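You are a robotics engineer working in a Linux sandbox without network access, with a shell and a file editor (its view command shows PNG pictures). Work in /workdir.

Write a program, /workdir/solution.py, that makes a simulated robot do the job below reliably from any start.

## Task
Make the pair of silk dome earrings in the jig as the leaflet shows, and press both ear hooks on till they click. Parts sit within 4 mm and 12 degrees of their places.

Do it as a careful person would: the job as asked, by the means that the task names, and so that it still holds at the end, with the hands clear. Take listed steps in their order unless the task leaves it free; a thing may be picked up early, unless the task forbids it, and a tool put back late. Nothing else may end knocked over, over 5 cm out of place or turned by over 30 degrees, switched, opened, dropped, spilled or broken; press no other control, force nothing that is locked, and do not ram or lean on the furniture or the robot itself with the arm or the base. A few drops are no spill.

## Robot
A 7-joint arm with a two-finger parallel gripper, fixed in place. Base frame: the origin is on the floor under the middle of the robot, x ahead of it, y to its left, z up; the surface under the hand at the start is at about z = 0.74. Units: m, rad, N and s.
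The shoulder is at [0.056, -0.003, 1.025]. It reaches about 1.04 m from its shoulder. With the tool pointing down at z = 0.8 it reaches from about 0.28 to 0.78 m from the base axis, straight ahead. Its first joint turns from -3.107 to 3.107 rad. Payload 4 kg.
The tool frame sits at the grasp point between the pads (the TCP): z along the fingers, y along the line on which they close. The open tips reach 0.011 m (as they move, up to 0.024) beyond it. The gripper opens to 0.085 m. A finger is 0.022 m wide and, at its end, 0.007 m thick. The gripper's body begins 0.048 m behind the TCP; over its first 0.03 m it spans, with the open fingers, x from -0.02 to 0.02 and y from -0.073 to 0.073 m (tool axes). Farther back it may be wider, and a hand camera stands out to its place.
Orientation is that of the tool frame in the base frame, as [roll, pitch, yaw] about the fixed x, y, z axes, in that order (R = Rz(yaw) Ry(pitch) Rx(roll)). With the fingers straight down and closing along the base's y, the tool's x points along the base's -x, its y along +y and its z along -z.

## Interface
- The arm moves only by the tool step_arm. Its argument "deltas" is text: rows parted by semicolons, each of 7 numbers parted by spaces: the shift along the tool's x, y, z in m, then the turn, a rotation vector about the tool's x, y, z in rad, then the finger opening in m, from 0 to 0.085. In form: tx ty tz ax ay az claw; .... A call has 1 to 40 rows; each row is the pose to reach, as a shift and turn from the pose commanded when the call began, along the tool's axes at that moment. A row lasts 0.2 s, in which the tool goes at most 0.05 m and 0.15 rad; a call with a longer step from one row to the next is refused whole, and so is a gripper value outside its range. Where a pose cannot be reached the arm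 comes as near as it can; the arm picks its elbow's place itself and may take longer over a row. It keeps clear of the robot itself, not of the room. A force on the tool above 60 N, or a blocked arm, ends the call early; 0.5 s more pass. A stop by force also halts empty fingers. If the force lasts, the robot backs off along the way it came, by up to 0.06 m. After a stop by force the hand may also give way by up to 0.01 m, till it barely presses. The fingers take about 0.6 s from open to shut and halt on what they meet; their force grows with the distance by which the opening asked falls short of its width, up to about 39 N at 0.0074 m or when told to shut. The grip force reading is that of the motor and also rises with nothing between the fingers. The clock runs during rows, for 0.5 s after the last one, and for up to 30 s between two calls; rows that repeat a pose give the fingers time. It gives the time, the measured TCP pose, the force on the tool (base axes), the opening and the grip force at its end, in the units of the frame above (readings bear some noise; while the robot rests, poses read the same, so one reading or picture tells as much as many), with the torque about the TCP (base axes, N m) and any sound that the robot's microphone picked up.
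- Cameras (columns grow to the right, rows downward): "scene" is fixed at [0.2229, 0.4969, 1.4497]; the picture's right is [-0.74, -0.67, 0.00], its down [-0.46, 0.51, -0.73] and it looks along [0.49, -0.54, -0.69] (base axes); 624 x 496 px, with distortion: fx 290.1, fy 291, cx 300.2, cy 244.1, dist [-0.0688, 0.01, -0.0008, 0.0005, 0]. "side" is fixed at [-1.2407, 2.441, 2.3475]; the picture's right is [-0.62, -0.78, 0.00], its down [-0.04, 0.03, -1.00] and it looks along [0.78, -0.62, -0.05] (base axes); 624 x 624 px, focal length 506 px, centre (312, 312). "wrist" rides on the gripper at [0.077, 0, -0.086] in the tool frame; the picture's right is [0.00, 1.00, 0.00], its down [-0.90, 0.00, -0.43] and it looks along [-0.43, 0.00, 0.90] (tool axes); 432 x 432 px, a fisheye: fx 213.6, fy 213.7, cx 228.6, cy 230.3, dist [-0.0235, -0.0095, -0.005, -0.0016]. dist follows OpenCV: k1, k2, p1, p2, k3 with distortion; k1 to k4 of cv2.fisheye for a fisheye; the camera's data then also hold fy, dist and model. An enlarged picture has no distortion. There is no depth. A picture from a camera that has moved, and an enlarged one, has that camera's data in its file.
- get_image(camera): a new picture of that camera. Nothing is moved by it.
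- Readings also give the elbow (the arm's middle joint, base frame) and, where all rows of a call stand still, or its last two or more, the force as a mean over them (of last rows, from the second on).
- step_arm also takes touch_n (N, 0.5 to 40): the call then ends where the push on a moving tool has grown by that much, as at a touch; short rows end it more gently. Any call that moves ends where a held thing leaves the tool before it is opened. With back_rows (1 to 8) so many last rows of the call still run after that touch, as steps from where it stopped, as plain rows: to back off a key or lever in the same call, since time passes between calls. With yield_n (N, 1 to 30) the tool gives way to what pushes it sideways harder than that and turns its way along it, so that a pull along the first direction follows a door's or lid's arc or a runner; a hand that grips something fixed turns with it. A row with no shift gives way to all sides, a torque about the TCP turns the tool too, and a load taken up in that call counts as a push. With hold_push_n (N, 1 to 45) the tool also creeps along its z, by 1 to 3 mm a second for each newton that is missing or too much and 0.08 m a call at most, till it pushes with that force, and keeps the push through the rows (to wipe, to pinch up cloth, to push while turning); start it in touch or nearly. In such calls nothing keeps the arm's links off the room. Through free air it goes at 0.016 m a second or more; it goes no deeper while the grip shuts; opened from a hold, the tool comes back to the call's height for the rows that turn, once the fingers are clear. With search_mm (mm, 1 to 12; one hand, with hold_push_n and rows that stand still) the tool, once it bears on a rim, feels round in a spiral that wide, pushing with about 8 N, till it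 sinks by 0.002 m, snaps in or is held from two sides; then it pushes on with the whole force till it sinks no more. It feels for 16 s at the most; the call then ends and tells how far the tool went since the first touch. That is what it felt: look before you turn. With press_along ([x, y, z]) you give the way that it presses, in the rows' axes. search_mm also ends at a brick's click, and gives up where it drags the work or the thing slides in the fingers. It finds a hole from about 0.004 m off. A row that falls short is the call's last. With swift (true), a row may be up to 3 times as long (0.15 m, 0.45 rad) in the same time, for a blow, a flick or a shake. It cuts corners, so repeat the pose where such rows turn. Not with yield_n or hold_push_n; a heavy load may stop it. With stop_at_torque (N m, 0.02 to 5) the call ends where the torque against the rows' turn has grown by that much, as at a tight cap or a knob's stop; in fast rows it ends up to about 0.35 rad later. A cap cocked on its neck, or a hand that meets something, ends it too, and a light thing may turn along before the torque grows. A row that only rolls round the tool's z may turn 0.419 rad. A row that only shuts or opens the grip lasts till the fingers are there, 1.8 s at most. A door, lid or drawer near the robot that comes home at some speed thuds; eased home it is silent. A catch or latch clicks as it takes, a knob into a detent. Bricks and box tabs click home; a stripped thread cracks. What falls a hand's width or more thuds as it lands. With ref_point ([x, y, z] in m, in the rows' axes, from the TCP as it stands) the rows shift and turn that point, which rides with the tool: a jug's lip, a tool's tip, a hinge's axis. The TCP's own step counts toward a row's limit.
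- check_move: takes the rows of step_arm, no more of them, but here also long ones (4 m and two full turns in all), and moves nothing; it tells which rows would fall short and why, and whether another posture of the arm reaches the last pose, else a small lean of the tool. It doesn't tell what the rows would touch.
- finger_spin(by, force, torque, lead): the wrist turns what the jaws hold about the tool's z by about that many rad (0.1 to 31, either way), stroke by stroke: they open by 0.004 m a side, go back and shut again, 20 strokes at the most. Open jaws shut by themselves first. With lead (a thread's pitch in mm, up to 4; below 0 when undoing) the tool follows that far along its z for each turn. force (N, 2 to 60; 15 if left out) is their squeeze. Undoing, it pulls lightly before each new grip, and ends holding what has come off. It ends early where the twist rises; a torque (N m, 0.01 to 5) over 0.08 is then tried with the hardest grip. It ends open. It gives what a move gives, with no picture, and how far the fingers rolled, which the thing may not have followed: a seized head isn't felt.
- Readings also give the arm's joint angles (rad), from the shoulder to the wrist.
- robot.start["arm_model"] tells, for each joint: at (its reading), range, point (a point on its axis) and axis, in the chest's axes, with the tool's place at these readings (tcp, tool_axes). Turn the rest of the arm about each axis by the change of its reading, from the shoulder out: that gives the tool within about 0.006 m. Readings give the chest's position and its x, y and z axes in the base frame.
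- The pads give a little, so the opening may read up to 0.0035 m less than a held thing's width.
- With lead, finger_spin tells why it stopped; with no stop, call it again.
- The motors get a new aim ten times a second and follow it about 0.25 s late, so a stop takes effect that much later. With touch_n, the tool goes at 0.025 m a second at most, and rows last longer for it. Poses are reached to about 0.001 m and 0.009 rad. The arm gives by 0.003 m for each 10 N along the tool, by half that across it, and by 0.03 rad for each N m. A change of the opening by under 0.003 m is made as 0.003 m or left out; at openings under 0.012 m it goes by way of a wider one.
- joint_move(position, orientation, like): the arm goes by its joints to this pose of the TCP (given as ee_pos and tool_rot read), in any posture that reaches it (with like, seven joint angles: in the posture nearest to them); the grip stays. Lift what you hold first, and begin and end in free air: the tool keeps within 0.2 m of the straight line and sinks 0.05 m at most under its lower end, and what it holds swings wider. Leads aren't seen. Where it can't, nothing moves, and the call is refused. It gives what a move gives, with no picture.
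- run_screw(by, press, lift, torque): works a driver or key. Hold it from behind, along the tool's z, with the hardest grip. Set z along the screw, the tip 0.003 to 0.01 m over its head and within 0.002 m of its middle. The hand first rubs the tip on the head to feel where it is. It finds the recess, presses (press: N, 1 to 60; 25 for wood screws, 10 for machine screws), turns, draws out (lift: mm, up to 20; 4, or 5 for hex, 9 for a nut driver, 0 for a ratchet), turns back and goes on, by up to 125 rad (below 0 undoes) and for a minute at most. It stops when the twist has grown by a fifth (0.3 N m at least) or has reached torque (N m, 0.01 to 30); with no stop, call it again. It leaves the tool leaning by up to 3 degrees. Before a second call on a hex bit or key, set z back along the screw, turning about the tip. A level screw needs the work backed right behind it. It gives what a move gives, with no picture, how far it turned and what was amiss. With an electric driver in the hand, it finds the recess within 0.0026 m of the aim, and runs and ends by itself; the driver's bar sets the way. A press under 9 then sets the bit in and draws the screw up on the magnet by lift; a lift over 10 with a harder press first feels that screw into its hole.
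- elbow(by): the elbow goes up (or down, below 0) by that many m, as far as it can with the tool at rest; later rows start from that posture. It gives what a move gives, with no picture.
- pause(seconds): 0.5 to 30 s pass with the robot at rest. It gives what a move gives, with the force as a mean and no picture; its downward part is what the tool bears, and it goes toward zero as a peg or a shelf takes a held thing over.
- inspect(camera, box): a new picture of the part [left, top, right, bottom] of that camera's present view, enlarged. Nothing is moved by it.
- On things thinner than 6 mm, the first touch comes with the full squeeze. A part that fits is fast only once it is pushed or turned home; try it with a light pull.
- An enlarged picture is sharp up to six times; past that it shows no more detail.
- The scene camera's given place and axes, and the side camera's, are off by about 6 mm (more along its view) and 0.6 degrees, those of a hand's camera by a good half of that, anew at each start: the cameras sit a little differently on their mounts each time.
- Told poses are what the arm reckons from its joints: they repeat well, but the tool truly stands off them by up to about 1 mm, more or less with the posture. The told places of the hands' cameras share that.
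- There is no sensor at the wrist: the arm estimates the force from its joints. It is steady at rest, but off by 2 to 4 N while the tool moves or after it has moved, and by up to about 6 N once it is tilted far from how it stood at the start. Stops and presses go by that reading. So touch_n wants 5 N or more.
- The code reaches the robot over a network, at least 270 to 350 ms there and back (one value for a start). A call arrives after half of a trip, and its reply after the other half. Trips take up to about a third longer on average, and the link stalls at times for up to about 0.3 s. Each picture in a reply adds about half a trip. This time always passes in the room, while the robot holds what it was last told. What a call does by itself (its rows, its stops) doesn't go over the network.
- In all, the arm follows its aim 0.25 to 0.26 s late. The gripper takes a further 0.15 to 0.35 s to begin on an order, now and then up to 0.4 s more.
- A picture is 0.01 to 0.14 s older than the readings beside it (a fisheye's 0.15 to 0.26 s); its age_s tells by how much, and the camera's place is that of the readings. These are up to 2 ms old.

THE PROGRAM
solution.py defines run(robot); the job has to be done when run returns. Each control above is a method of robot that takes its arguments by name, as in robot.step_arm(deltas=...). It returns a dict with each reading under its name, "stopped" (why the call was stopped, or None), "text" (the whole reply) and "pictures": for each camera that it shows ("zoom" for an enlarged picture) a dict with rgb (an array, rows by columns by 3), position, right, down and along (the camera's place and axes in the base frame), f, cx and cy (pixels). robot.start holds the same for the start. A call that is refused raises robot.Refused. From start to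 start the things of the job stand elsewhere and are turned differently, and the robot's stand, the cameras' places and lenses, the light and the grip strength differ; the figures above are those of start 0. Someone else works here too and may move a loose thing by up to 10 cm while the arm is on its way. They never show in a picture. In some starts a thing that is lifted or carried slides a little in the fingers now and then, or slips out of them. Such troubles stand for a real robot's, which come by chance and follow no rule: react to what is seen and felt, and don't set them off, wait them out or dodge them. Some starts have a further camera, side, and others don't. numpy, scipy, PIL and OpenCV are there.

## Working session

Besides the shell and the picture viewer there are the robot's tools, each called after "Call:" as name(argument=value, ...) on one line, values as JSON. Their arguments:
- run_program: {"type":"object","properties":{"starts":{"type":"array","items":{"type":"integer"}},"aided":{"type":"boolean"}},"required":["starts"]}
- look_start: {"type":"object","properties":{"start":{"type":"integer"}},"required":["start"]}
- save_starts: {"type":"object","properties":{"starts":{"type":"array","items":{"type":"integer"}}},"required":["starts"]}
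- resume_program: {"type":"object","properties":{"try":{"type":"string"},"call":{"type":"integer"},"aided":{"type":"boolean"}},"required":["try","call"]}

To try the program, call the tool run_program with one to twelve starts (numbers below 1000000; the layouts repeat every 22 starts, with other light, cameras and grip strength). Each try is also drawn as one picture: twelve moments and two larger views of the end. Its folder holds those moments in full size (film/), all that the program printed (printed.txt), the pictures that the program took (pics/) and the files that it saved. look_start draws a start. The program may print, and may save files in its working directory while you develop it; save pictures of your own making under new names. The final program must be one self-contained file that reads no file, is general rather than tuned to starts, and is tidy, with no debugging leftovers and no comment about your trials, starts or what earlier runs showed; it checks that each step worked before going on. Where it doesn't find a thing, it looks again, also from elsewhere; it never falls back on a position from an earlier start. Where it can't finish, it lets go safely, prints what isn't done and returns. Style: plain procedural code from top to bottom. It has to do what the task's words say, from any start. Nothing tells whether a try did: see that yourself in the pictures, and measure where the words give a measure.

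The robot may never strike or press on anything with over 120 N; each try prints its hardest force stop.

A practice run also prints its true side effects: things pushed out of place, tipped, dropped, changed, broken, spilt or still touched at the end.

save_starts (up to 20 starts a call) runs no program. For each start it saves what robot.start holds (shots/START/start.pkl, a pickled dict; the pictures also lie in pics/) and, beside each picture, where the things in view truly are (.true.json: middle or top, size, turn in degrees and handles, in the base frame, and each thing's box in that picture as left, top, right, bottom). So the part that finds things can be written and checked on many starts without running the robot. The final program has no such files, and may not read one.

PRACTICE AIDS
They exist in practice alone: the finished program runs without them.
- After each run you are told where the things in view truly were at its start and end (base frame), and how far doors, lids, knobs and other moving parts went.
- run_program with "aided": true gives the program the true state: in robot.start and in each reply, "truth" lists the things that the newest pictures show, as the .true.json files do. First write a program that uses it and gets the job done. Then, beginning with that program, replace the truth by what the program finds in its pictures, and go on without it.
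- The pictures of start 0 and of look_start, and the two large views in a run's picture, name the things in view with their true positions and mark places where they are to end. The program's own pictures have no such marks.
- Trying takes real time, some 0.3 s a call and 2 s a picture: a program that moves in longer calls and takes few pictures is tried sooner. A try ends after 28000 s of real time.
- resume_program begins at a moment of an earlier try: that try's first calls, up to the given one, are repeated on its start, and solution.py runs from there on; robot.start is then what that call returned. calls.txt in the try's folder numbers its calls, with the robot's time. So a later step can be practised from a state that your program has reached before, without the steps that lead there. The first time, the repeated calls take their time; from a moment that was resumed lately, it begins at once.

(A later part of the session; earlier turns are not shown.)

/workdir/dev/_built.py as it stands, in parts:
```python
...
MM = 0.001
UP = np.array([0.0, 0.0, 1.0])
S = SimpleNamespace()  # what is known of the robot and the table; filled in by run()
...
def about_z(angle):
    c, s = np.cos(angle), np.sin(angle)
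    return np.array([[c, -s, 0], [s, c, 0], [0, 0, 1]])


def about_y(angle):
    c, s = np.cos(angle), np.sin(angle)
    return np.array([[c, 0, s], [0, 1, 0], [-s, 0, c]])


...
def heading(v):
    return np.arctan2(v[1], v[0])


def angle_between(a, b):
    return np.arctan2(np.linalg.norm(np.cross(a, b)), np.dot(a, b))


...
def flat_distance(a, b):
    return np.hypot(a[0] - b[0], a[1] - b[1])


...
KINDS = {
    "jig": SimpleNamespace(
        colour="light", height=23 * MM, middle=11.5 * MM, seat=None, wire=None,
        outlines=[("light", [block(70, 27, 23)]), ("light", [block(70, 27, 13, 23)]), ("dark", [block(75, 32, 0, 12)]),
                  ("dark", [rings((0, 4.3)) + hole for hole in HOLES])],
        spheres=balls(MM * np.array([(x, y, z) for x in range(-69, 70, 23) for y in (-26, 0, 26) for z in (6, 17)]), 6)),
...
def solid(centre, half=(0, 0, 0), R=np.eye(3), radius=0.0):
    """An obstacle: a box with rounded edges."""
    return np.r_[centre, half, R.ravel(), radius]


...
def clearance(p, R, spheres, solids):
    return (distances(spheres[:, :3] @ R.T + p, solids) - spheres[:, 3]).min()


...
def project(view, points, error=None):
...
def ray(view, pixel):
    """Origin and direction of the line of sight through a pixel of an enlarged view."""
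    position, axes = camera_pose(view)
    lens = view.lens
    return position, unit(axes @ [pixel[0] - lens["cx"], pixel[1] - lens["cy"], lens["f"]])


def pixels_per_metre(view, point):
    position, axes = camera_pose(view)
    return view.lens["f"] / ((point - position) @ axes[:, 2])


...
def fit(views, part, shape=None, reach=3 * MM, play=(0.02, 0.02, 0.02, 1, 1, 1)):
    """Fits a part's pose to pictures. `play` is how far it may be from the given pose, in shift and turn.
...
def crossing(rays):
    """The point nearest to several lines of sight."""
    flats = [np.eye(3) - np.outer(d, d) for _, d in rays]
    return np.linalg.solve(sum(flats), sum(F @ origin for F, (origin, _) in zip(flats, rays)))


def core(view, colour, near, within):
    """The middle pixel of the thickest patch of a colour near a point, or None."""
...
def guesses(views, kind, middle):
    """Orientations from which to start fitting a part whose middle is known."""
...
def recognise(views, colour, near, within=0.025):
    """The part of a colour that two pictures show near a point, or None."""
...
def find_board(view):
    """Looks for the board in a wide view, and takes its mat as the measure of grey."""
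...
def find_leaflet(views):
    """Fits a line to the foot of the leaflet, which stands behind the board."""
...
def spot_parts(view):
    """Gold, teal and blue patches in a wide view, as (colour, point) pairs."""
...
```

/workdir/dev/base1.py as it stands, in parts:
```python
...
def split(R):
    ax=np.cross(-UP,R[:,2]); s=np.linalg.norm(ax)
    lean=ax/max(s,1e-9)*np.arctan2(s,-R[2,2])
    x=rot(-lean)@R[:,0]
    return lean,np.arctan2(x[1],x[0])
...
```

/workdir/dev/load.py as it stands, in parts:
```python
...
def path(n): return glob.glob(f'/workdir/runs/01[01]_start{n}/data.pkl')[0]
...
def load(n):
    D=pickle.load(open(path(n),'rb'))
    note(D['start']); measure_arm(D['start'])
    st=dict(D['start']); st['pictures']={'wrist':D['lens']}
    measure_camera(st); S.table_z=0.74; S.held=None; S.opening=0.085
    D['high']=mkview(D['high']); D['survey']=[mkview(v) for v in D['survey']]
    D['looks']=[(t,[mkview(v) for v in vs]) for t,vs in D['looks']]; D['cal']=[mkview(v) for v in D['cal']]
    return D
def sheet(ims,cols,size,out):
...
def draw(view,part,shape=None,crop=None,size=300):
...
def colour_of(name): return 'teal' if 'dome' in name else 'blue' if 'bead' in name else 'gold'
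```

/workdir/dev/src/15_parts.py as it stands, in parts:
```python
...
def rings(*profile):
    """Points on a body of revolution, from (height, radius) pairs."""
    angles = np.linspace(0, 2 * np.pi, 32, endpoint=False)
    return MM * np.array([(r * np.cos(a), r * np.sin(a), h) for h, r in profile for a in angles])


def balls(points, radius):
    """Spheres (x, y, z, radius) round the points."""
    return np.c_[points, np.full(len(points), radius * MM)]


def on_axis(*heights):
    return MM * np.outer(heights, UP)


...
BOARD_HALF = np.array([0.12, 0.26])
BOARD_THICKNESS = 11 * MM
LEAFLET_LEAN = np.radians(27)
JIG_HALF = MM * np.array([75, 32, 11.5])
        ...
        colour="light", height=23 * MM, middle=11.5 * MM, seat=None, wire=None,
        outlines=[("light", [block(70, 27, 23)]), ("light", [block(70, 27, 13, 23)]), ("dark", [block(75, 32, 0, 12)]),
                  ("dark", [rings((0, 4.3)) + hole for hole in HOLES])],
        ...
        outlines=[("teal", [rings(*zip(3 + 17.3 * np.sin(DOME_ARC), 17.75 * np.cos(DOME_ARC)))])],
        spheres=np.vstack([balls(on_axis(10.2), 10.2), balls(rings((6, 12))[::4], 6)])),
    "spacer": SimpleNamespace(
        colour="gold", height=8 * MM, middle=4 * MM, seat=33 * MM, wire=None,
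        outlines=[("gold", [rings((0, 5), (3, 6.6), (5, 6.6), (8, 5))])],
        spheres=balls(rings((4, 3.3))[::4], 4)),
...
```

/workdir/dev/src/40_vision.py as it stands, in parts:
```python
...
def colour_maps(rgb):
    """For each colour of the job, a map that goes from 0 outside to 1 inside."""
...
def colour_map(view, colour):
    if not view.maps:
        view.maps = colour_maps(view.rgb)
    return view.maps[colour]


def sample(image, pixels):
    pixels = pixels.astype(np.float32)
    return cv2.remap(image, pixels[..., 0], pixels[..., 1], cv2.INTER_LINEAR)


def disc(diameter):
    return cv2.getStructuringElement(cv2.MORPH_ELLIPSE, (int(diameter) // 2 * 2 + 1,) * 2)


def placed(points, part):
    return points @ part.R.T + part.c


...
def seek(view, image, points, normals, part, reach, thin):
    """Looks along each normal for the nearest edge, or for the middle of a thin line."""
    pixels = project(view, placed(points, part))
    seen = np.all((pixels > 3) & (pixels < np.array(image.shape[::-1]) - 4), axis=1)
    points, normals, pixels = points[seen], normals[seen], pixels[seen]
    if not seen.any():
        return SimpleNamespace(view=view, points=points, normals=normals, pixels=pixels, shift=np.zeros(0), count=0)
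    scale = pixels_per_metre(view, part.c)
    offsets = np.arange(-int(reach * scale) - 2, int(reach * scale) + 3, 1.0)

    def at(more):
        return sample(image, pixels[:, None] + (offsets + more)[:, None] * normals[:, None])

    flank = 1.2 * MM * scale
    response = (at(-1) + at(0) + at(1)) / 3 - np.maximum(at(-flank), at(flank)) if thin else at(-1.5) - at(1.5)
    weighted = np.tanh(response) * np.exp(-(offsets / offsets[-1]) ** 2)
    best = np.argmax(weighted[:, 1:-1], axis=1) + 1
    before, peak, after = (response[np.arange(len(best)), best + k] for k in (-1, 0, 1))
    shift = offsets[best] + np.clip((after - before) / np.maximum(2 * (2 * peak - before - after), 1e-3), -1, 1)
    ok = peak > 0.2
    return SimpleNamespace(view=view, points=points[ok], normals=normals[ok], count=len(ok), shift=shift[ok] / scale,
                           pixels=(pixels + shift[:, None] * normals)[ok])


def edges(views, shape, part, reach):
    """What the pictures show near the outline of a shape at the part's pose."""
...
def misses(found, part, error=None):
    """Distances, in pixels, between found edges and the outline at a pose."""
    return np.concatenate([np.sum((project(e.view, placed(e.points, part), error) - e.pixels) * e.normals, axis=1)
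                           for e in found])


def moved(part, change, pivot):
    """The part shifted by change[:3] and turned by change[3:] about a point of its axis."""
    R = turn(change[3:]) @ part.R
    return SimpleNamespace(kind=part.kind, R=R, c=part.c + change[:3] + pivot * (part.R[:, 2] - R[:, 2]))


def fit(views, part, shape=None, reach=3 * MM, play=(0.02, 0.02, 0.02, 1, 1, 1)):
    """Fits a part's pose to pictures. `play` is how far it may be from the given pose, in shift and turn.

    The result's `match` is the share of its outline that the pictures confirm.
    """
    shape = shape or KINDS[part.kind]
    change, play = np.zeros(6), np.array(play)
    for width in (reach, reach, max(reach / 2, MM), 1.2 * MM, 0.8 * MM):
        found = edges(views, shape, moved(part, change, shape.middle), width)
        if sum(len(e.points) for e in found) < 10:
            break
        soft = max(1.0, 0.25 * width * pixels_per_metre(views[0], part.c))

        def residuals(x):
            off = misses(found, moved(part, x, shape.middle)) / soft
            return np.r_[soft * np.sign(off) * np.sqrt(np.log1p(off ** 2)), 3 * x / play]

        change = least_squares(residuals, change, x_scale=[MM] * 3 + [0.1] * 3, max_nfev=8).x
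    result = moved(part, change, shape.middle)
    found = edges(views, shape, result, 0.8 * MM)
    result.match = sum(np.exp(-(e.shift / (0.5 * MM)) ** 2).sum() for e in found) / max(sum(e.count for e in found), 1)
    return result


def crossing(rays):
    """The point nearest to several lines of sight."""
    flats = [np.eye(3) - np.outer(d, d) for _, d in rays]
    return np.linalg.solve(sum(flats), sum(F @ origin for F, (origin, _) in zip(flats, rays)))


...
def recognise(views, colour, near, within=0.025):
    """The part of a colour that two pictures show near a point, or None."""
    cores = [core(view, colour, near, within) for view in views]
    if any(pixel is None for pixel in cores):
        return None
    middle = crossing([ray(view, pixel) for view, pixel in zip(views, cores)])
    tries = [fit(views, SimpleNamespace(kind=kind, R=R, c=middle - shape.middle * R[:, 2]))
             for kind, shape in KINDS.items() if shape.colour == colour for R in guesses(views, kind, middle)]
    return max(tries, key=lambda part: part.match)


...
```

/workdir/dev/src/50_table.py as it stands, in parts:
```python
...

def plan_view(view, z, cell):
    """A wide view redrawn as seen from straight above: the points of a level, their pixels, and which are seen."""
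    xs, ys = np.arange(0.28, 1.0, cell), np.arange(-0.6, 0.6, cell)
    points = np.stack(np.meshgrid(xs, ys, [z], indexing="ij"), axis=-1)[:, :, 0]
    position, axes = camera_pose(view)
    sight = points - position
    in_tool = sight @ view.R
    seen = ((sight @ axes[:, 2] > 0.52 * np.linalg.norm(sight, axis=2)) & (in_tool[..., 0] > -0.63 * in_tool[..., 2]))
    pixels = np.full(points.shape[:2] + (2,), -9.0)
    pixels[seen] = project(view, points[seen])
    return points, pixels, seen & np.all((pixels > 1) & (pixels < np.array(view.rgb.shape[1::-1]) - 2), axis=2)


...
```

View /workdir/pics/a.png

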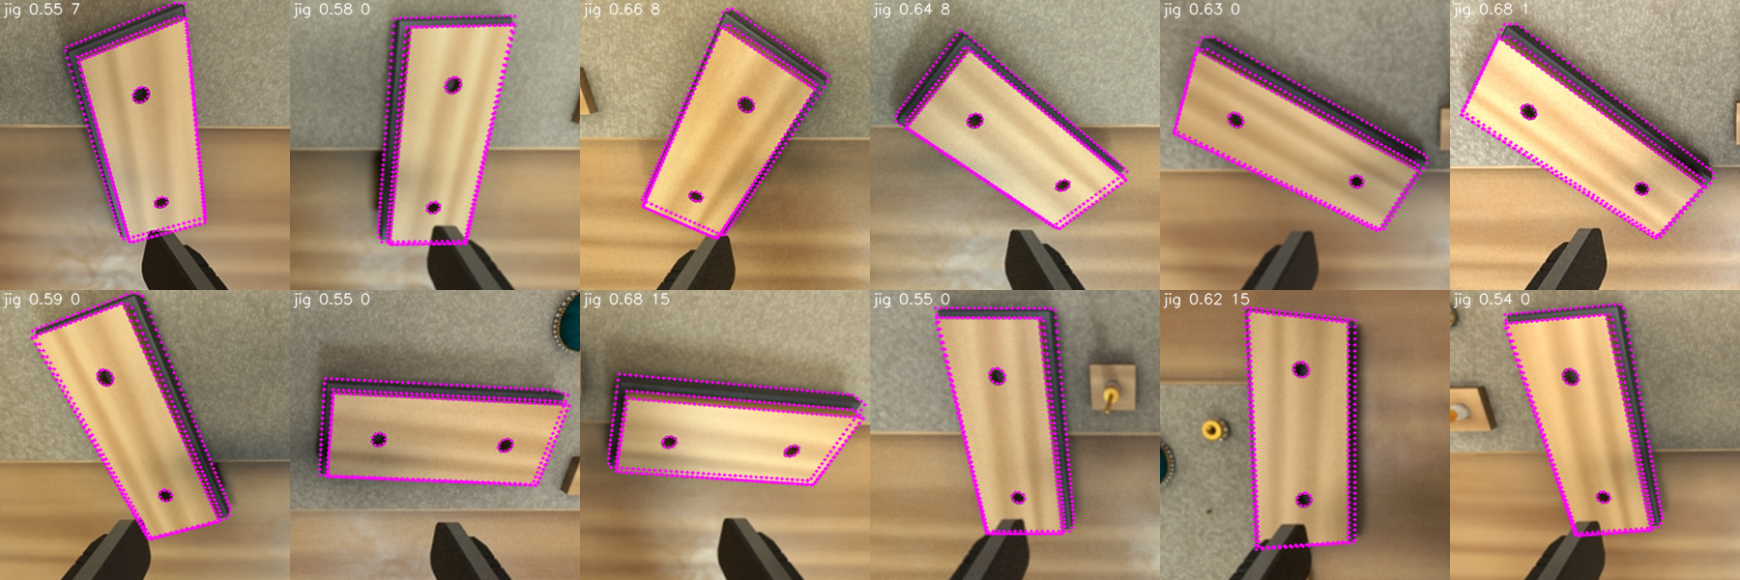

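```bash
cd /workdir && sed -i 's/("light", \[block(70, 27, 23)\]), ("light", \[block(70, 27, 13, 23)\]), ("dark", \[block(75, 32, 0, 12)\]),/("light", [block(70, 27.2, 23)]), ("light", [block(70, 27.2, 13.5, 23)]),\n                  ("dark", [block(74.8, 31.5, 1, 13.5)]),/' dev/src/15_parts.py && cat > dev/t_rec.py <<'EOF'
import sys,time; sys.path.insert(0,'/workdir/dev')
from load import *
mount=pickle.load(open('/workdir/dev/mount.pkl','rb'))
ims=[]
for n in map(int,sys.argv[1:]):
    D=load(n); S.cast=np.zeros(2); S.mount_error=mount[n]; find_board(D['high']); find_leaflet(D['survey'][6:])
    things=[t for t,_ in D['looks'] if 'jig' not in t['name']]
    for name,vs in (('high',[D['high']]),('near',D['survey'][:3]),('mid',D['survey'][3:6]),('far',D['survey'][6:])):
        sp=[s for v in vs for s in spot_parts(v)]
        false=[(c,p[:2].round(2).tolist(),round(float(x),2)) for c,p,x in sp if not any(colour_of(t['name'])==c and flat_distance(p,t['centre'])<(0.045 if 'pin' in t['name'] else 0.015) for t in things)]
        best=[max([x for c,p,x in sp if colour_of(t['name'])==c and flat_distance(p,t['centre'])<0.03],default=0) for t in things]
        if name=='far' or name=='mid' or false: print(n,name,' '.join(t['name'].split()[-1][0]+'%.2f'%b for t,b in zip(things,best)),'FALSE' if false else '',false[:5])
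    o=[]
    for t,vs in D['looks']:
        if 'jig' in t['name']: continue
        p=recognise(vs,colour_of(t['name']),np.array(t['centre']))
        if p is None: o.append('none'); continue
        tilt=np.degrees(angle_between(p.R[:,2],UP)); 
        if p.kind in('bead','spacer'): tilt=min(tilt,180-tilt)
        bad=p.kind not in t['name'] or abs(tilt-t['tilt'])>7 or p.match<0.7
        if bad: o.append(f"{t['name']} {t['tilt']} -> {p.kind} {tilt:.0f} m{p.match:.2f}"); ims+=[draw(v,p) for v in vs]
    print('   ',o)
if ims: sheet(ims,6,250,f'/workdir/pics/a{sys.argv[1]}.png')
EOF
export OMP_NUM_THREADS=1; python dev/t_rec.py 0 1 2 3 4 5 > /tmp/o1 & python dev/t_rec.py 6 7 8 9 10 11 > /tmp/o2; wait; cat /tmp/o1 /tmp/o2
```

```text
0 mid d0.00 h0.67 p0.75 b0.91 d0.00 s0.84 b0.00 h0.93 p0.76 s0.00  []
0 far d0.84 h0.93 p0.00 b0.00 d0.83 s0.87 b0.92 h0.93 p0.00 s0.88  []
    []
1 mid s0.77 b0.00 p0.71 d0.00 s0.78 h0.66 h0.00 d0.86 p0.72 b0.89  []
1 far s0.00 b0.89 p0.00 d0.83 s0.00 h0.91 h0.96 d0.74 p0.00 b0.00 FALSE [('gold', [0.76, 0.03], 0.94)]
    ['none']
2 mid h0.00 p0.74 s0.00 b0.91 d0.86 s0.00 b0.00 p0.76 h0.92 d0.86  []
2 far h0.82 p0.00 s0.84 b0.00 d0.89 s0.83 b0.90 p0.00 h0.90 d0.86  []
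    []
3 mid p0.73 b0.91 h0.00 d0.85 h0.00 s0.77 p0.74 s0.00 d0.85 b0.00  []
3 far p0.00 b0.90 h0.91 d0.87 h0.87 s0.00 p0.00 s0.83 d0.88 b0.89  []
    ['stone spacer 180 -> spacer 6 m0.83']
4 mid d0.00 b0.89 h0.88 p0.68 b0.00 s0.00 d0.00 h0.88 p0.69 s0.00  []
4 far d0.81 b0.88 h0.00 p0.00 b0.88 s0.86 d0.80 h0.91 p0.00 s0.82  []
    []
5 mid d0.83 p0.74 b0.00 s0.79 h0.77 b0.00 d0.00 s0.83 p0.75 h0.00  []
5 far d0.84 p0.00 b0.89 s0.00 h0.94 b0.92 d0.85 s0.00 p0.00 h0.91  []
    []
6 mid b0.76 s0.82 p0.76 d0.85 h0.00 h0.00 s0.00 p0.79 d0.84 b0.90  []
6 far b0.91 s0.76 p0.00 d0.89 h0.82 h0.95 s0.88 p0.00 d0.00 b0.89  []
    []
7 mid s0.82 p0.77 d0.84 h0.00 h0.65 b0.00 b0.89 p0.73 s0.82 d0.63  []
7 far s0.78 p0.00 d0.83 h0.89 h0.93 b0.90 b0.90 p0.00 s0.00 d0.86 FALSE [('gold', [0.81, -0.12], 0.87)]
    ['ear hook 0 -> spacer 3 m0.76']
8 mid d0.00 h0.00 p0.73 s0.84 b0.00 d0.85 s0.00 b0.00 h0.00 p0.75  []
8 far d0.83 h0.93 p0.00 s0.00 b0.90 d0.00 s0.86 b0.89 h0.92 p0.00  []
    ['silk dome 0 -> dome 1 m0.70']
9 mid p0.69 d0.00 b0.89 h0.85 d0.00 b0.79 s0.81 p0.71 s0.00 h0.00  []
9 far p0.00 d0.80 b0.88 h0.00 d0.83 b0.87 s0.73 p0.00 s0.82 h0.76  []
    []
10 mid s0.00 d0.00 p0.74 h0.00 d0.79 h0.91 b0.00 s0.87 b0.88 p0.77  []
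10 far s0.77 d0.81 p0.00 h0.84 d0.81 h0.92 b0.90 s0.00 b0.89 p0.00  []
    []
11 mid h0.00 p0.75 h0.91 d0.00 b0.00 b0.00 s0.84 d0.83 s0.91 p0.74  []
11 far h0.91 p0.00 h0.92 d0.84 b0.89 b0.83 s0.88 d0.82 s0.00 p0.00  []
    ['silk bead 96 -> bead 87 m0.93']
```

```bash
cd /workdir && cat > /tmp/b.py <<'EOF'
import sys,time; sys.path.insert(0,'/workdir/dev')
from load import *
mount=pickle.load(open('/workdir/dev/mount.pkl','rb'))
ims=[]
n=7
D=load(n); S.cast=np.zeros(2); S.mount_error=mount[n]; find_board(D['high'])
t,views=[x for x in D['looks'] if 'hook' in x[0]['name'] and x[0]['tilt']==0][0]
near=np.array(t['centre'])
middle = crossing([ray(view, core(view,'gold',near,.025)) for view in views]); print(middle*1000,t)
for kind in('hook','spacer'):
    for R in guesses(views,kind,middle)[:3]:
        p=fit(views, SimpleNamespace(kind=kind, R=R, c=middle - KINDS[kind].middle * R[:, 2])); print(kind,p.match,p.c*1000,np.degrees(heading(p.R[:,0])))
        ims+=[draw(v,p) for v in views]
sheet(ims,6,250,'/workdir/pics/a.png')
EOF
python /tmp/b.py
```

```text
[ 817.   -139.31  747.29] {'name': 'ear hook', 'centre': [0.817, -0.142, 0.754], 'size': [0.016, 0.014, 0.029], 'yaw': -135.0, 'tilt': 0, 'foot_top_z': [0.74, 0.769]}
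hook 0.7044281890516344 [ 816.96 -139.38  739.08] -135.77521532491835
hook 0.7044281890218305 [ 816.96 -139.38  739.08] -135.775209800247
hook 0.704296335949157 [ 816.96 -139.38  739.08] -135.7737771370151
spacer 0.7570560492612948 [ 817.01 -139.44  743.92] -1.6895784609714628
spacer 0.6803393057403333 [ 814.41 -139.27  744.93] 1.2272980349874132
spacer 0.5315914915014466 [ 815.24 -142.84  748.19] 51.73520831466911
```

View /workdir/pics/a.png

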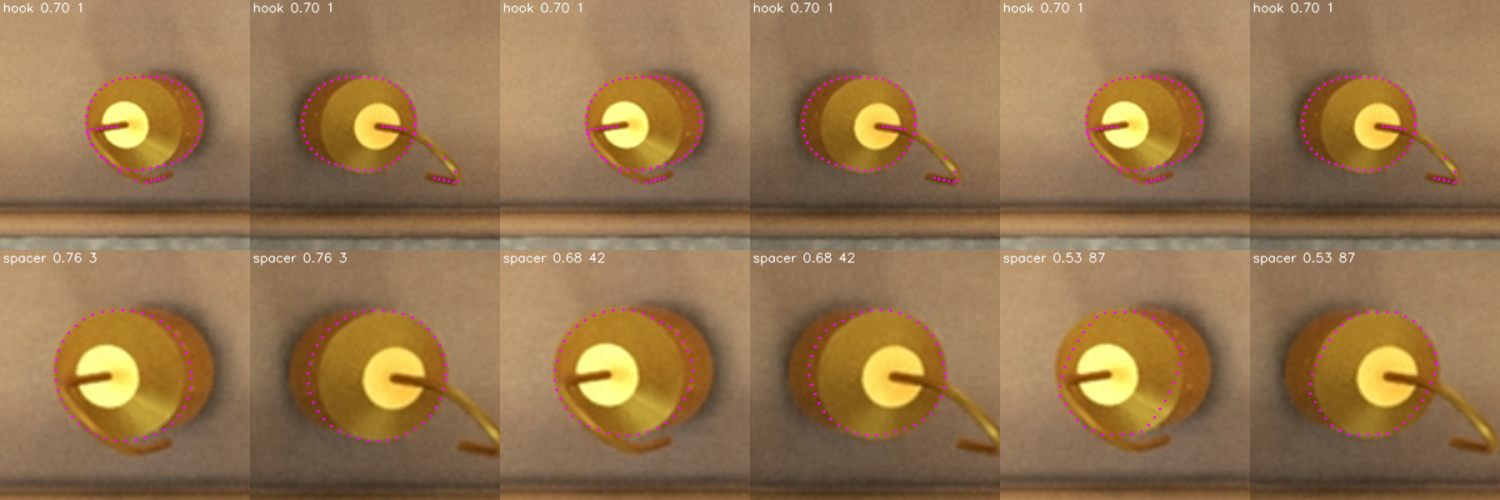

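```bash
cd /workdir && python - <<'EOF'
s=open('/workdir/dev/src/40_vision.py').read()
s=s.replace('''    ok = peak > 0.2
    return SimpleNamespace(view=view, points=points[ok], normals=normals[ok], count=len(ok), shift=shift[ok] / scale,
''','''    ok = peak > 0.2
    masked = thin & (np.maximum(at(-flank), at(flank))[:, len(offsets) // 2] > 0.6)
    return SimpleNamespace(view=view, points=points[ok], normals=normals[ok], count=np.sum(ok | ~masked), shift=shift[ok] / scale,
''')
old=s[s.index('def fit('):s.index('def crossing')]
new='''def fit(views, part, shape=None, reach=3 * MM, ways=np.diag([0.02, 0.02, 0.02, 1, 1, 1])):
    """Fits a part's pose to pictures. Each row of `ways` is a shift and turn by which it may well be off.

    The result's `match` is the share of its outline that the pictures confirm.
    """
    shape = shape or KINDS[part.kind]
    amounts, ways = np.zeros(len(ways)), np.array(ways)
    for width in (reach, reach, max(reach / 2, MM), 1.2 * MM, 0.8 * MM):
        found = edges(views, shape, moved(part, amounts @ ways, shape.middle), width)
        if sum(len(e.points) for e in found) < 10:
            break
        soft = max(1.0, 0.25 * width * pixels_per_metre(views[0], part.c))

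        def residuals(x):
            off = misses(found, moved(part, x @ ways, shape.middle)) / soft
            return np.r_[soft * np.sign(off) * np.sqrt(np.log1p(off ** 2)), 3 * x]

        amounts = least_squares(residuals, amounts, x_scale=0.1, max_nfev=8).x
    result = moved(part, amounts @ ways, shape.middle)
    found = edges(views, shape, result, 0.8 * MM)
    result.match = sum(np.exp(-(e.shift / (0.5 * MM)) ** 2).sum() for e in found) / max(sum(e.count for e in found), 1)
    return result


def silhouette(view, part, grow):
    """The pixels that a part covers, with a border."""
    shape, mask = KINDS[part.kind], np.zeros(view.rgb.shape[:2], np.uint8)
    for piece in shape.outlines[0][1]:
        cv2.fillConvexPoly(mask, cv2.convexHull(project(view, placed(piece, part)).round().astype(np.int32)), 1)
    if shape.wire is not None:
        cv2.polylines(mask, [project(view, placed(shape.wire, part)).round().astype(np.int32)], False, 1, 3)
    return cv2.dilate(mask, disc(2 * grow * pixels_per_metre(view, part.c))) > 0


def explained(views, part):
    """The share of its colour, close round a part, that the part accounts for."""
    shares = []
    for view in views:
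        colour = colour_map(view, KINDS[part.kind].colour)
        shares.append(colour[silhouette(view, part, 0.6 * MM)].sum() / (colour[silhouette(view, part, 3 * MM)].sum() + 1))
    return np.mean(shares)


'''
s=s.replace(old,new)
s=s.replace("    return max(tries, key=lambda part: part.match)\n","""    return max(tries, key=lambda part: part.match * explained(views, part) ** 2
               - 0.04 * min(abs(height_above_ground(part)) / MM, 4))
""")
open('/workdir/dev/src/40_vision.py','w').write(s)

s=open('/workdir/dev/src/15_parts.py').read()
s=s.replace("np.vstack([balls(on_axis(10.2), 10.2), balls(rings((6, 12))[::4], 6)])","np.vstack([balls(on_axis(10.2), 10.2), balls(rings((11, 6.5))[2::4], 7.3), balls(rings((6, 12))[::4], 6)])")
open('/workdir/dev/src/15_parts.py','w').write(s)

s=open('/workdir/dev/src/50_table.py').read()
s=s.replace('''def plan_view(''','''def ground():
    """The table and the board."""
    board = np.r_[S.board.c[:2], S.table_z]
    return [solid([0.7, 0, S.table_z - 0.1], [1, 1, 0.1]), solid(board, np.r_[BOARD_HALF + MM, BOARD_THICKNESS], S.board.R)]


def over_board(points, margin=0.0):
    return np.all(np.abs((points - S.board.c) @ S.board.R)[..., :2] < BOARD_HALF - margin, axis=-1)


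def height_above_ground(part):
    return clearance(part.c, part.R, KINDS[part.kind].spheres, ground())


def middle_of(thing):
    return placed(KINDS[thing.kind].middle * UP, thing) if thing.kind else thing.c


def bulk(thing):
    """The solids that stand for a thing; one that is only known by its colour gets a generous column."""
    if thing.kind is None:
        radius, height = {"gold": (0.012, 0.045), "teal": (0.022, 0.0), "blue": (0.012, 0.0)}[thing.colour]
        return [solid(thing.c, [0, 0, height], radius=radius)]
    if thing.kind == "jig":
        return [solid(middle_of(thing), JIG_HALF, thing.R)]
    spheres = KINDS[thing.kind].spheres
    return [solid(c, radius=r + 0.5 * MM) for c, r in zip(placed(spheres[:, :3], thing), spheres[:, 3])]


def assembled():
    return [part for station in S.stations for part in station.parts]


def obstacles(but=None):
    solids = ground() + S.stands + S.clutter + S.bumps
    if S.leaflet is not None:
        face = S.leaflet.R @ about_y(LEAFLET_LEAN)
        solids.append(solid(S.leaflet.c + face @ [0.05, 0, 0.15], [0.05, S.leaflet.half, 0.15], face, 0.004))
    for thing in S.loose + assembled() + [S.jig]:
        if thing is not None and thing is not but:
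            solids += bulk(thing)
    return np.array(solids)


def clutter_round(views, part):
    """Solids for what both pictures show close to a part: other parts, and the little pegs on the mat."""
    middle = middle_of(part)
    level = S.table_z + 3 * MM + BOARD_THICKNESS * over_board(middle)
    steps = np.arange(-0.036, 0.036, 0.5 * MM)
    points = np.stack(np.meshgrid(middle[0] + steps, middle[1] + steps, [level], indexing="ij"), axis=-1)[:, :, 0]
    tall, low, hidden = [], [], []
    for view in views:
        pixels = project(view, points.reshape(-1, 3)).reshape(points.shape[:2] + (2,))
        colours = np.max([colour_map(view, colour) for colour in ("gold", "teal", "blue")], axis=0)
        hidden.append(sample(np.float32(silhouette(view, part, 3 * MM if part.kind == "dome" else MM)), pixels) > 0.5)
        tall.append((sample(colours, pixels) > 0.8) & ~hidden[-1])
        low.append((sample(colour_map(view, "brown"), pixels) > 0.75) & over_board(points, 0.008) & ~hidden[-1])
    solids = []
    for seen, height, least in ((tall, 0.014, 60), (low, 2.5 * MM, 6)):
        labels, count = ndimage.label(np.all(np.logical_or(seen, hidden), axis=0) & np.any(seen, axis=0))
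        for patch in (points[labels == k] for k in range(1, count + 1)):
            if len(patch) >= least:
                centre, size, angle = cv2.minAreaRect(patch[:, :2].astype(np.float32))
                solids.append(solid(np.r_[centre, level], np.r_[np.divide(size, 2), height], about_z(np.radians(angle))))
    return solids


def plan_view(''')
open('/workdir/dev/src/50_table.py','w').write(s)
EOF
cat > /tmp/b.py <<'EOF'
import sys,time; sys.path.insert(0,'/workdir/dev')
from load import *
mount=pickle.load(open('/workdir/dev/mount.pkl','rb'))
ims=[]
for n in (2,4,7,8,9):
    D=load(n); S.cast=np.zeros(2); S.mount_error=mount[n]; find_board(D['high'])
    for t,vs in D['looks']:
        if 'jig' in t['name'] or 'pin' in t['name']: continue
        p=recognise(vs,colour_of(t['name']),np.array(t['centre']))
        if p.kind not in t['name']: print('WRONG',n,t)
        im=vs[0].rgb.clip(0,255).astype(np.uint8).copy()
        for s in clutter_round(vs,p):
            R=s[6:15].reshape(3,3); c=np.array([(-1,-1,0),(-1,1,0),(1,1,0),(1,-1,0)])*(s[3:6]+0.001)@R.T+s[:3]
            cv2.polylines(im,[project(vs[0],c).round().astype(np.int32)],True,(255,0,255) if s[5]<0.005 else (255,0,0),2)
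        cv2.putText(im,f'{height_above_ground(p)*1000:.1f} {explained(vs,p):.2f} {p.match:.2f}',(5,30),0,1,(255,255,255),2)
        ims.append(im)
sheet(ims,8,210,'/workdir/pics/a.png')
EOF
python /tmp/b.py
```

```text
(no output)
```

View /workdir/pics/a.png

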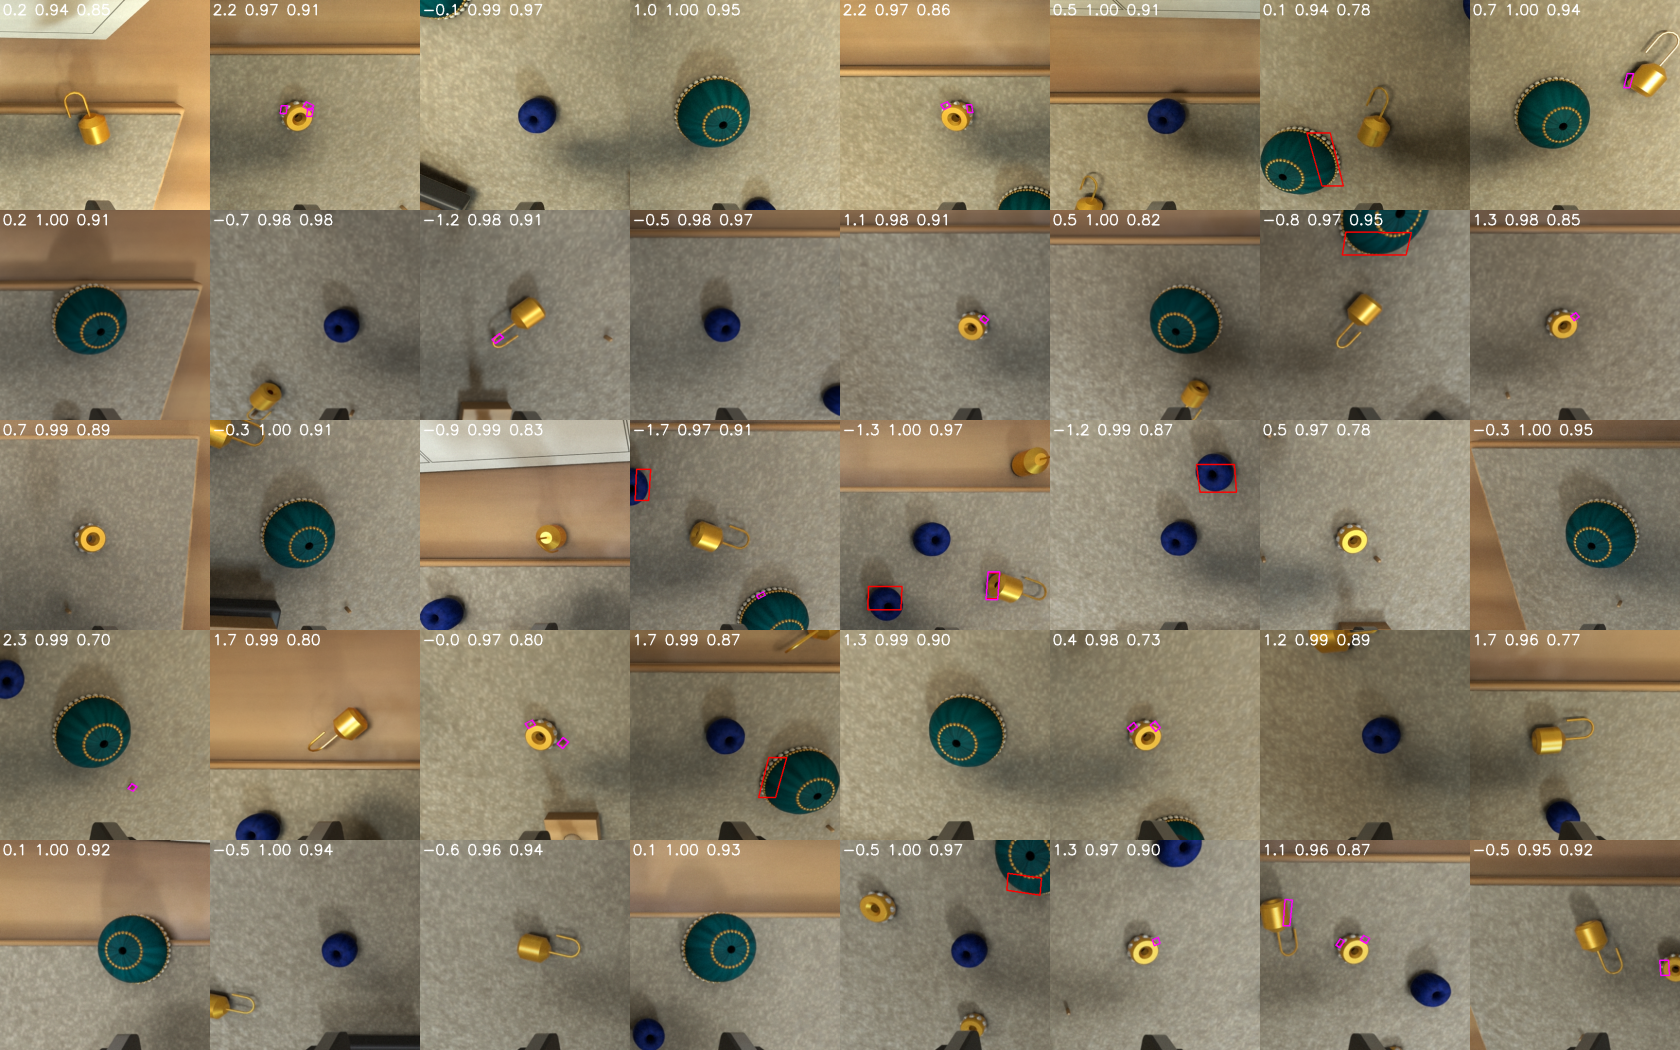

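```bash
cd /workdir && cat > /tmp/b.py <<'EOF'
import sys,time; sys.path.insert(0,'/workdir/dev')
from load import *
mount=pickle.load(open('/workdir/dev/mount.pkl','rb'))
ims=[]
for n in (2,3,7,9):
    D=load(n); S.cast=np.zeros(2); S.mount_error=mount[n]; find_board(D['high'])
    t,vs=[x for x in D['looks'] if 'spacer' in x[0]['name']][1]
    p=recognise(vs,'gold',np.array(t['centre']))
    v=vs[0]; c=project(v,middle_of(p))[0].astype(int); sl=np.s_[c[1]-48:c[1]+48,c[0]-48:c[0]+48]
    ims+=[v.rgb[sl],colour_map(v,'gold')[sl]*255]
im=np.array(Image.open('runs/007_start1/pics/115_zoom.png'))[...,:3]; ims.append(im[300:385,165:250])
im=np.array(Image.open('runs/007_start1/pics/079_zoom.png'))[...,:3]; ims.append(im[130:270,145:285])
im=np.array(Image.open('runs/007_start1/pics/076_zoom.png'))[...,:3]; ims.append(im[130:270,145:285]*1.5)
im=np.array(Image.open('runs/007_start1/pics/088_zoom.png'))[...,:3]; ims.append(im[110:250,145:285])
sheet(ims,4,330,'/workdir/pics/a.png')
EOF
python /tmp/b.py
```

```text
Traceback (most recent call last):
  File "/tmp/b.py", line 11, in <module>
    im=np.array(Image.open('runs/007_start1/pics/115_zoom.png'))[...,:3]; ims.append(im[300:385,165:250])
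                ~~~~~~~~~~^^^^^^^^^^^^^^^^^^^^^^^^^^^^^^^^^^^^^
FileNotFoundError: [Errno 2] No such file or directory: 'runs/007_start1/pics/115_zoom.png'
```

View /workdir/pics/a.png

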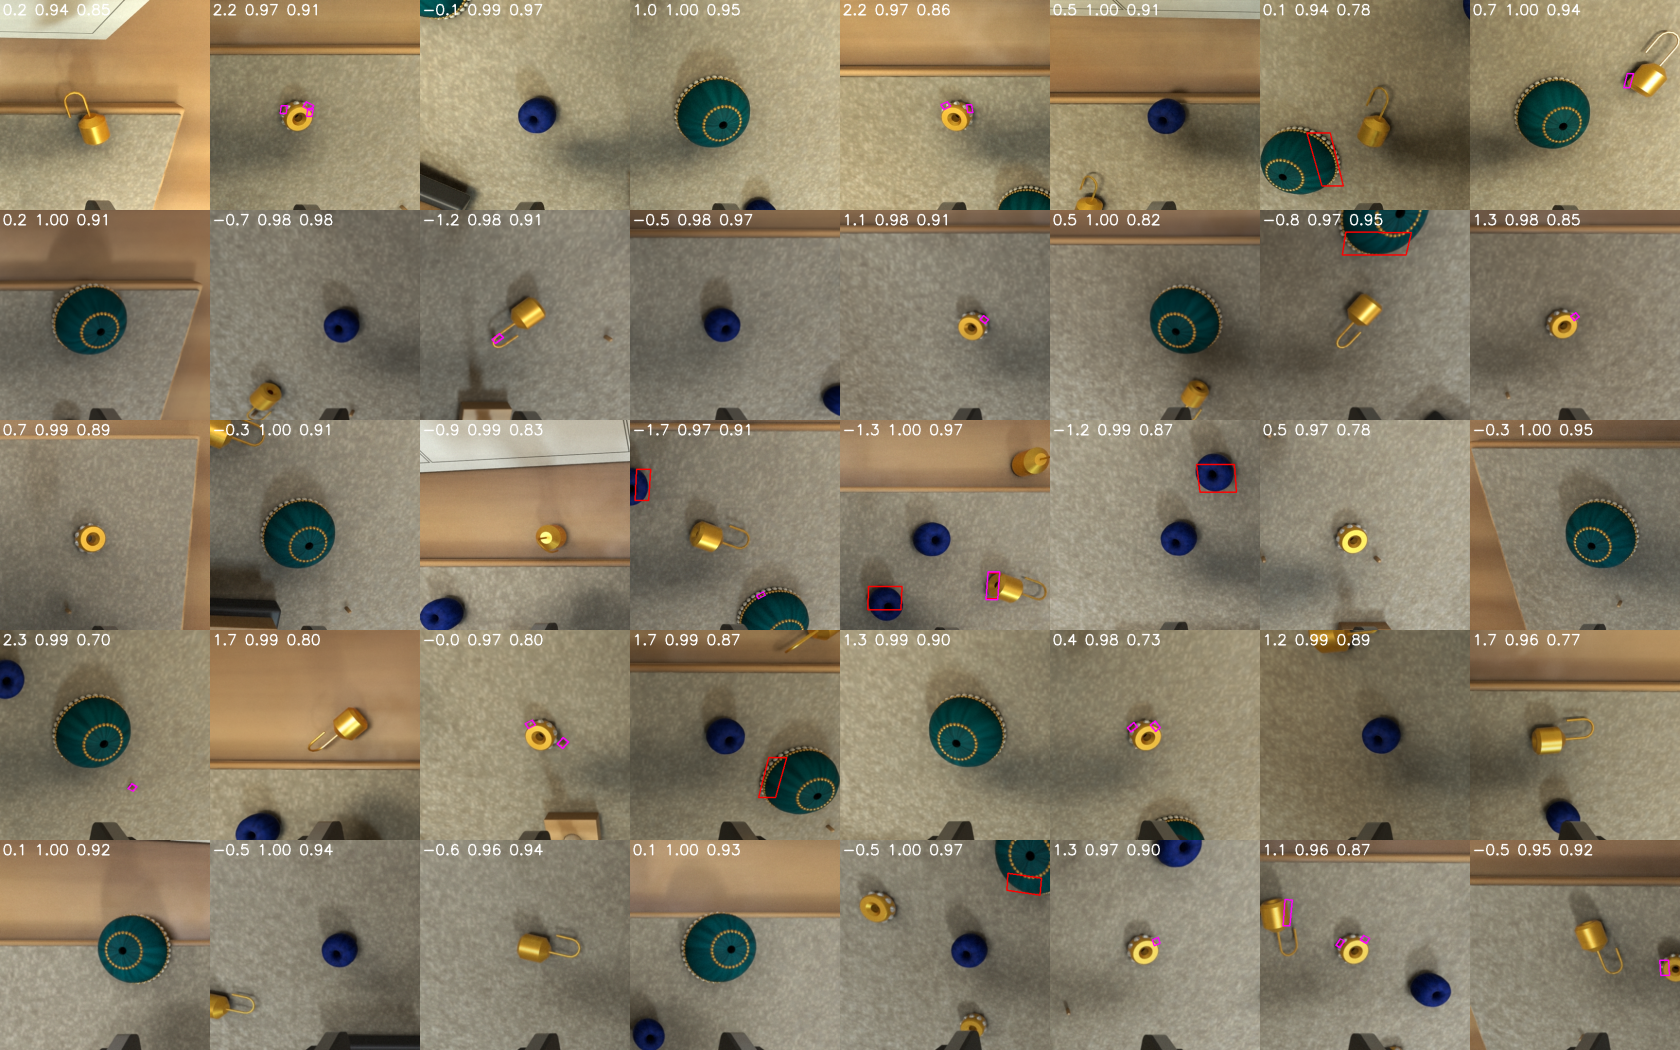

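```bash
cd /workdir && ls runs/00[789]_start1/pics/{115,079,076,088}_zoom.png 2>/dev/null; d=$(dirname $(ls runs/00[78]_start1/pics/115_zoom.png)); sed -i "s#runs/007_start1/pics#$d#" /tmp/b.py && python /tmp/b.py
```

```text
runs/007_start1/pics/076_zoom.png
runs/007_start1/pics/079_zoom.png
runs/007_start1/pics/088_zoom.png
runs/008_start1/pics/115_zoom.pngTraceback (most recent call last):
  File "/tmp/b.py", line 12, in <module>
    im=np.array(Image.open('runs/008_start1/pics/079_zoom.png'))[...,:3]; ims.append(im[130:270,145:285])
                ~~~~~~~~~~^^^^^^^^^^^^^^^^^^^^^^^^^^^^^^^^^^^^^
    fp = builtins.open(filename, "rb")
FileNotFoundError: [Errno 2] No such file or directory: 'runs/008_start1/pics/079_zoom.png'
```

```bash
cd /workdir && sed -i "s#008_start1/pics/0#007_start1/pics/0#" /tmp/b.py && python /tmp/b.py
```

```text
(no output)
```

View /workdir/pics/a.png

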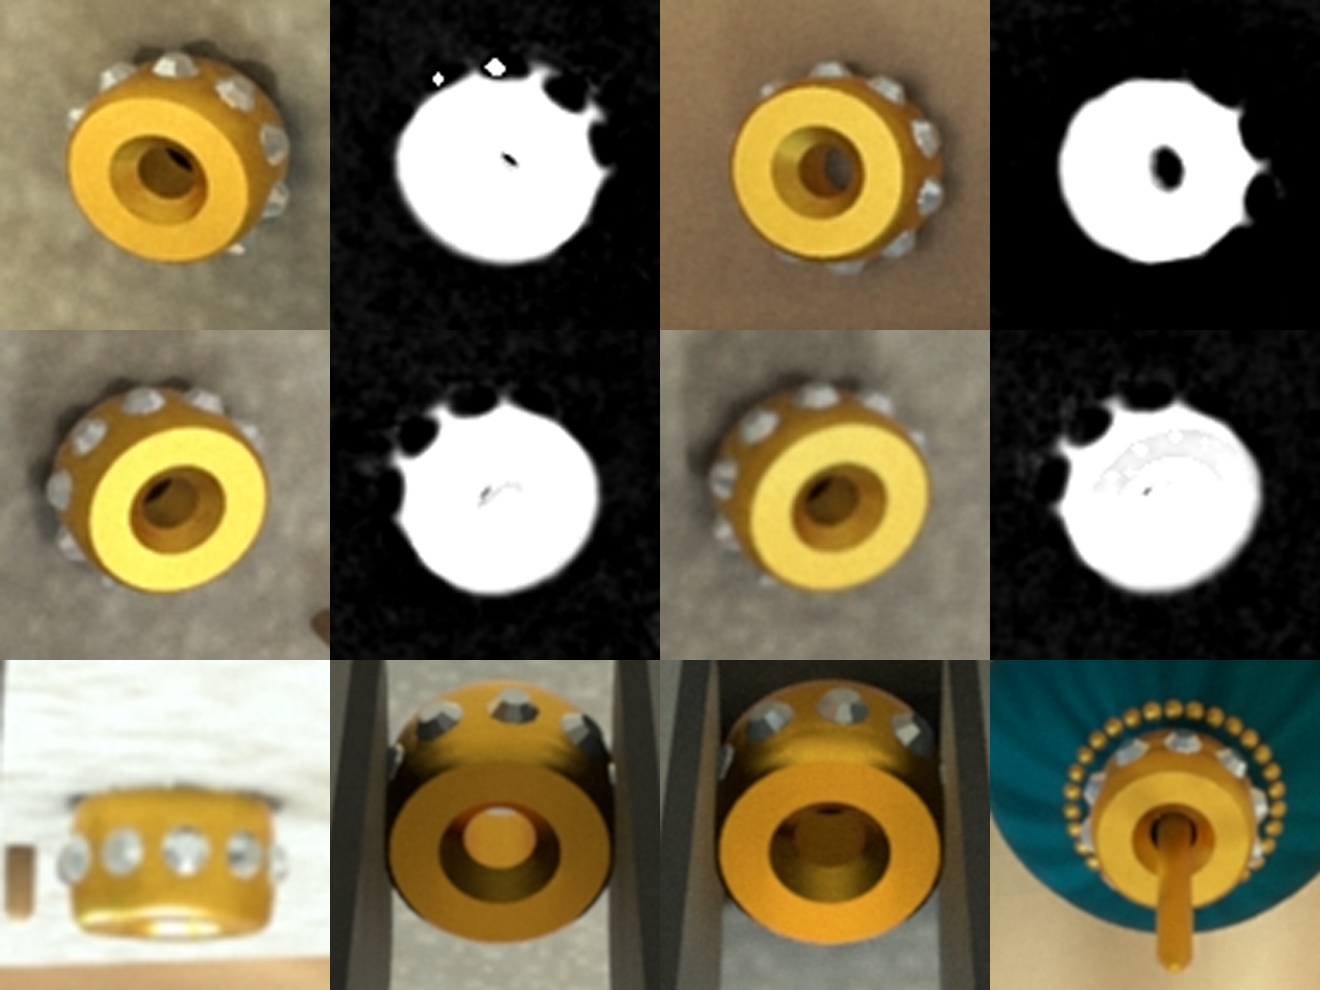

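```bash
cd /workdir && python - <<'EOF'
s=open('/workdir/dev/src/40_vision.py').read()
s=s.replace('''        view.maps = colour_maps(view.rgb)
''','''        view.maps.update(colour_maps(view.rgb))
    if colour == "studded" and colour not in view.maps:  # gold, with the gaps that stones leave in it closed
        view.maps[colour] = cv2.morphologyEx(np.uint8(255 * view.maps["gold"]), cv2.MORPH_CLOSE, disc(61)) / np.float32(255)
''')
open('/workdir/dev/src/40_vision.py','w').write(s)
s=open('/workdir/dev/src/15_parts.py').read()
s=s.replace('[("gold", [rings((0, 5), (3, 6.6), (5, 6.6), (8, 5))])]','[("studded", [rings((0, 6.1), (2.5, 6.6), (5.5, 6.6), (8, 6.1))])]')
open('/workdir/dev/src/15_parts.py','w').write(s)
EOF
cat > /tmp/b.py <<'EOF'
import sys,time; sys.path.insert(0,'/workdir/dev')
from load import *
mount=pickle.load(open('/workdir/dev/mount.pkl','rb'))
items=[]
for n in range(12):
    D=load(n); S.cast=np.zeros(2); S.mount_error=mount[n]; find_board(D['high'])
    ref=np.mean([height_above_ground(recognise(vs,'blue',np.array(t['centre']))) for t,vs in D['looks'] if 'bead' in t['name']])
    for t,vs in D['looks']:
        if 'spacer' in t['name']: items.append((dict(S.__dict__),t,vs,ref))
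for r0,r1,h in ((6.1,6.6,2.5),(5.8,6.6,2.5),(6.1,6.4,2.5),(5.8,6.4,2.5),(5.9,6.5,1.5),(5.6,6.5,2)):
    KINDS['spacer'].outlines=[("studded",[rings((0,r0),(h,r1),(8-h,r1),(8,r0))])]; o=[]
    for st,t,vs,ref in items:
        S.__dict__.update(st)
        p=fit(vs,SimpleNamespace(kind='spacer',R=np.eye(3),c=np.array(t['centre'])-[0,0,.004]))
        o.append((p.match,(middle_of(p)[2]-t['foot_top_z'][0]-.004-ref)*1000,np.degrees(angle_between(p.R[:,2],UP))))
    print(r0,r1,h,np.mean(o,0),np.std(o,0))
EOF
python /tmp/b.py
```

```text
6.1 6.6 2.5 [0.68 0.69 7.35] [0.04 0.26 3.06]
5.8 6.6 2.5 [0.79 0.95 5.15] [0.03 0.24 2.75]
6.1 6.4 2.5 [0.73 0.43 9.32] [0.03 0.24 3.13]
5.8 6.4 2.5 [0.82 0.86 5.45] [0.03 0.22 2.13]
5.9 6.5 1.5 [0.73 0.84 5.91] [0.04 0.24 2.76]
5.6 6.5 2 [0.83 1.05 7.31] [0.03 0.23 3.68]
```

```bash
cd /workdir && sed -i "s/c=np.array(t\['centre'\])-\[0,0,.004\]))/c=np.array(t['centre'])-[0,0,.004]),ways=np.diag([.02,.02,.02,0,0,0])[:3])/; s/for r0,r1,h in .*/for r0,r1,h in ((6.1,6.4,2.5),(5.8,6.4,2.5),(5.8,6.3,3),(5.9,6.2,3),(5.6,6.4,3),(6.0,6.2,2.5),(5.4,6.4,3)):/" /tmp/b.py && python /tmp/b.py
```

```text
6.1 6.4 2.5 [0.68 0.25 0.  ] [0.02 0.26 0.  ]
5.8 6.4 2.5 [0.81 0.84 0.  ] [0.03 0.23 0.  ]
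5.8 6.3 3 [0.78 0.77 0.  ] [0.03 0.23 0.  ]
5.9 6.2 3 [0.72 0.58 0.  ] [0.03 0.23 0.  ]
5.6 6.4 3 [0.83 1.05 0.  ] [0.04 0.22 0.  ]
6.0 6.2 2.5 [0.69 0.4  0.  ] [0.03 0.24 0.  ]
5.4 6.4 3 [0.79 1.25 0.  ] [0.05 0.21 0.  ]
```

```bash
cd /workdir && sed -i "s/rings((0,r0),(h,r1),(8-h,r1),(8,r0))/rings((0,r0),(3,r1),(5.5,r1),(8,h))/; s/for r0,r1,h in .*/for r0,r1,h in ((5,6.4,6.1),(5.3,6.4,6.1),(5.3,6.4,6.2),(5.0,6.5,6.2),(5.5,6.4,6.1),(5.3,6.3,6.1),(5.3,6.5,6.0)):/" /tmp/b.py && python /tmp/b.py
```

```text
5 6.4 6.1 [0.83 0.02 0.  ] [0.03 0.21 0.  ]
5.3 6.4 6.1 [0.83 0.07 0.  ] [0.03 0.21 0.  ]
5.3 6.4 6.2 [ 0.83 -0.12  0.  ] [0.03 0.22 0.  ]
5.0 6.5 6.2 [ 0.8  -0.15  0.  ] [0.03 0.21 0.  ]
5.5 6.4 6.1 [0.82 0.13 0.  ] [0.03 0.22 0.  ]
5.3 6.3 6.1 [0.83 0.04 0.  ] [0.03 0.21 0.  ]
5.3 6.5 6.0 [0.83 0.29 0.  ] [0.03 0.21 0.  ]
```

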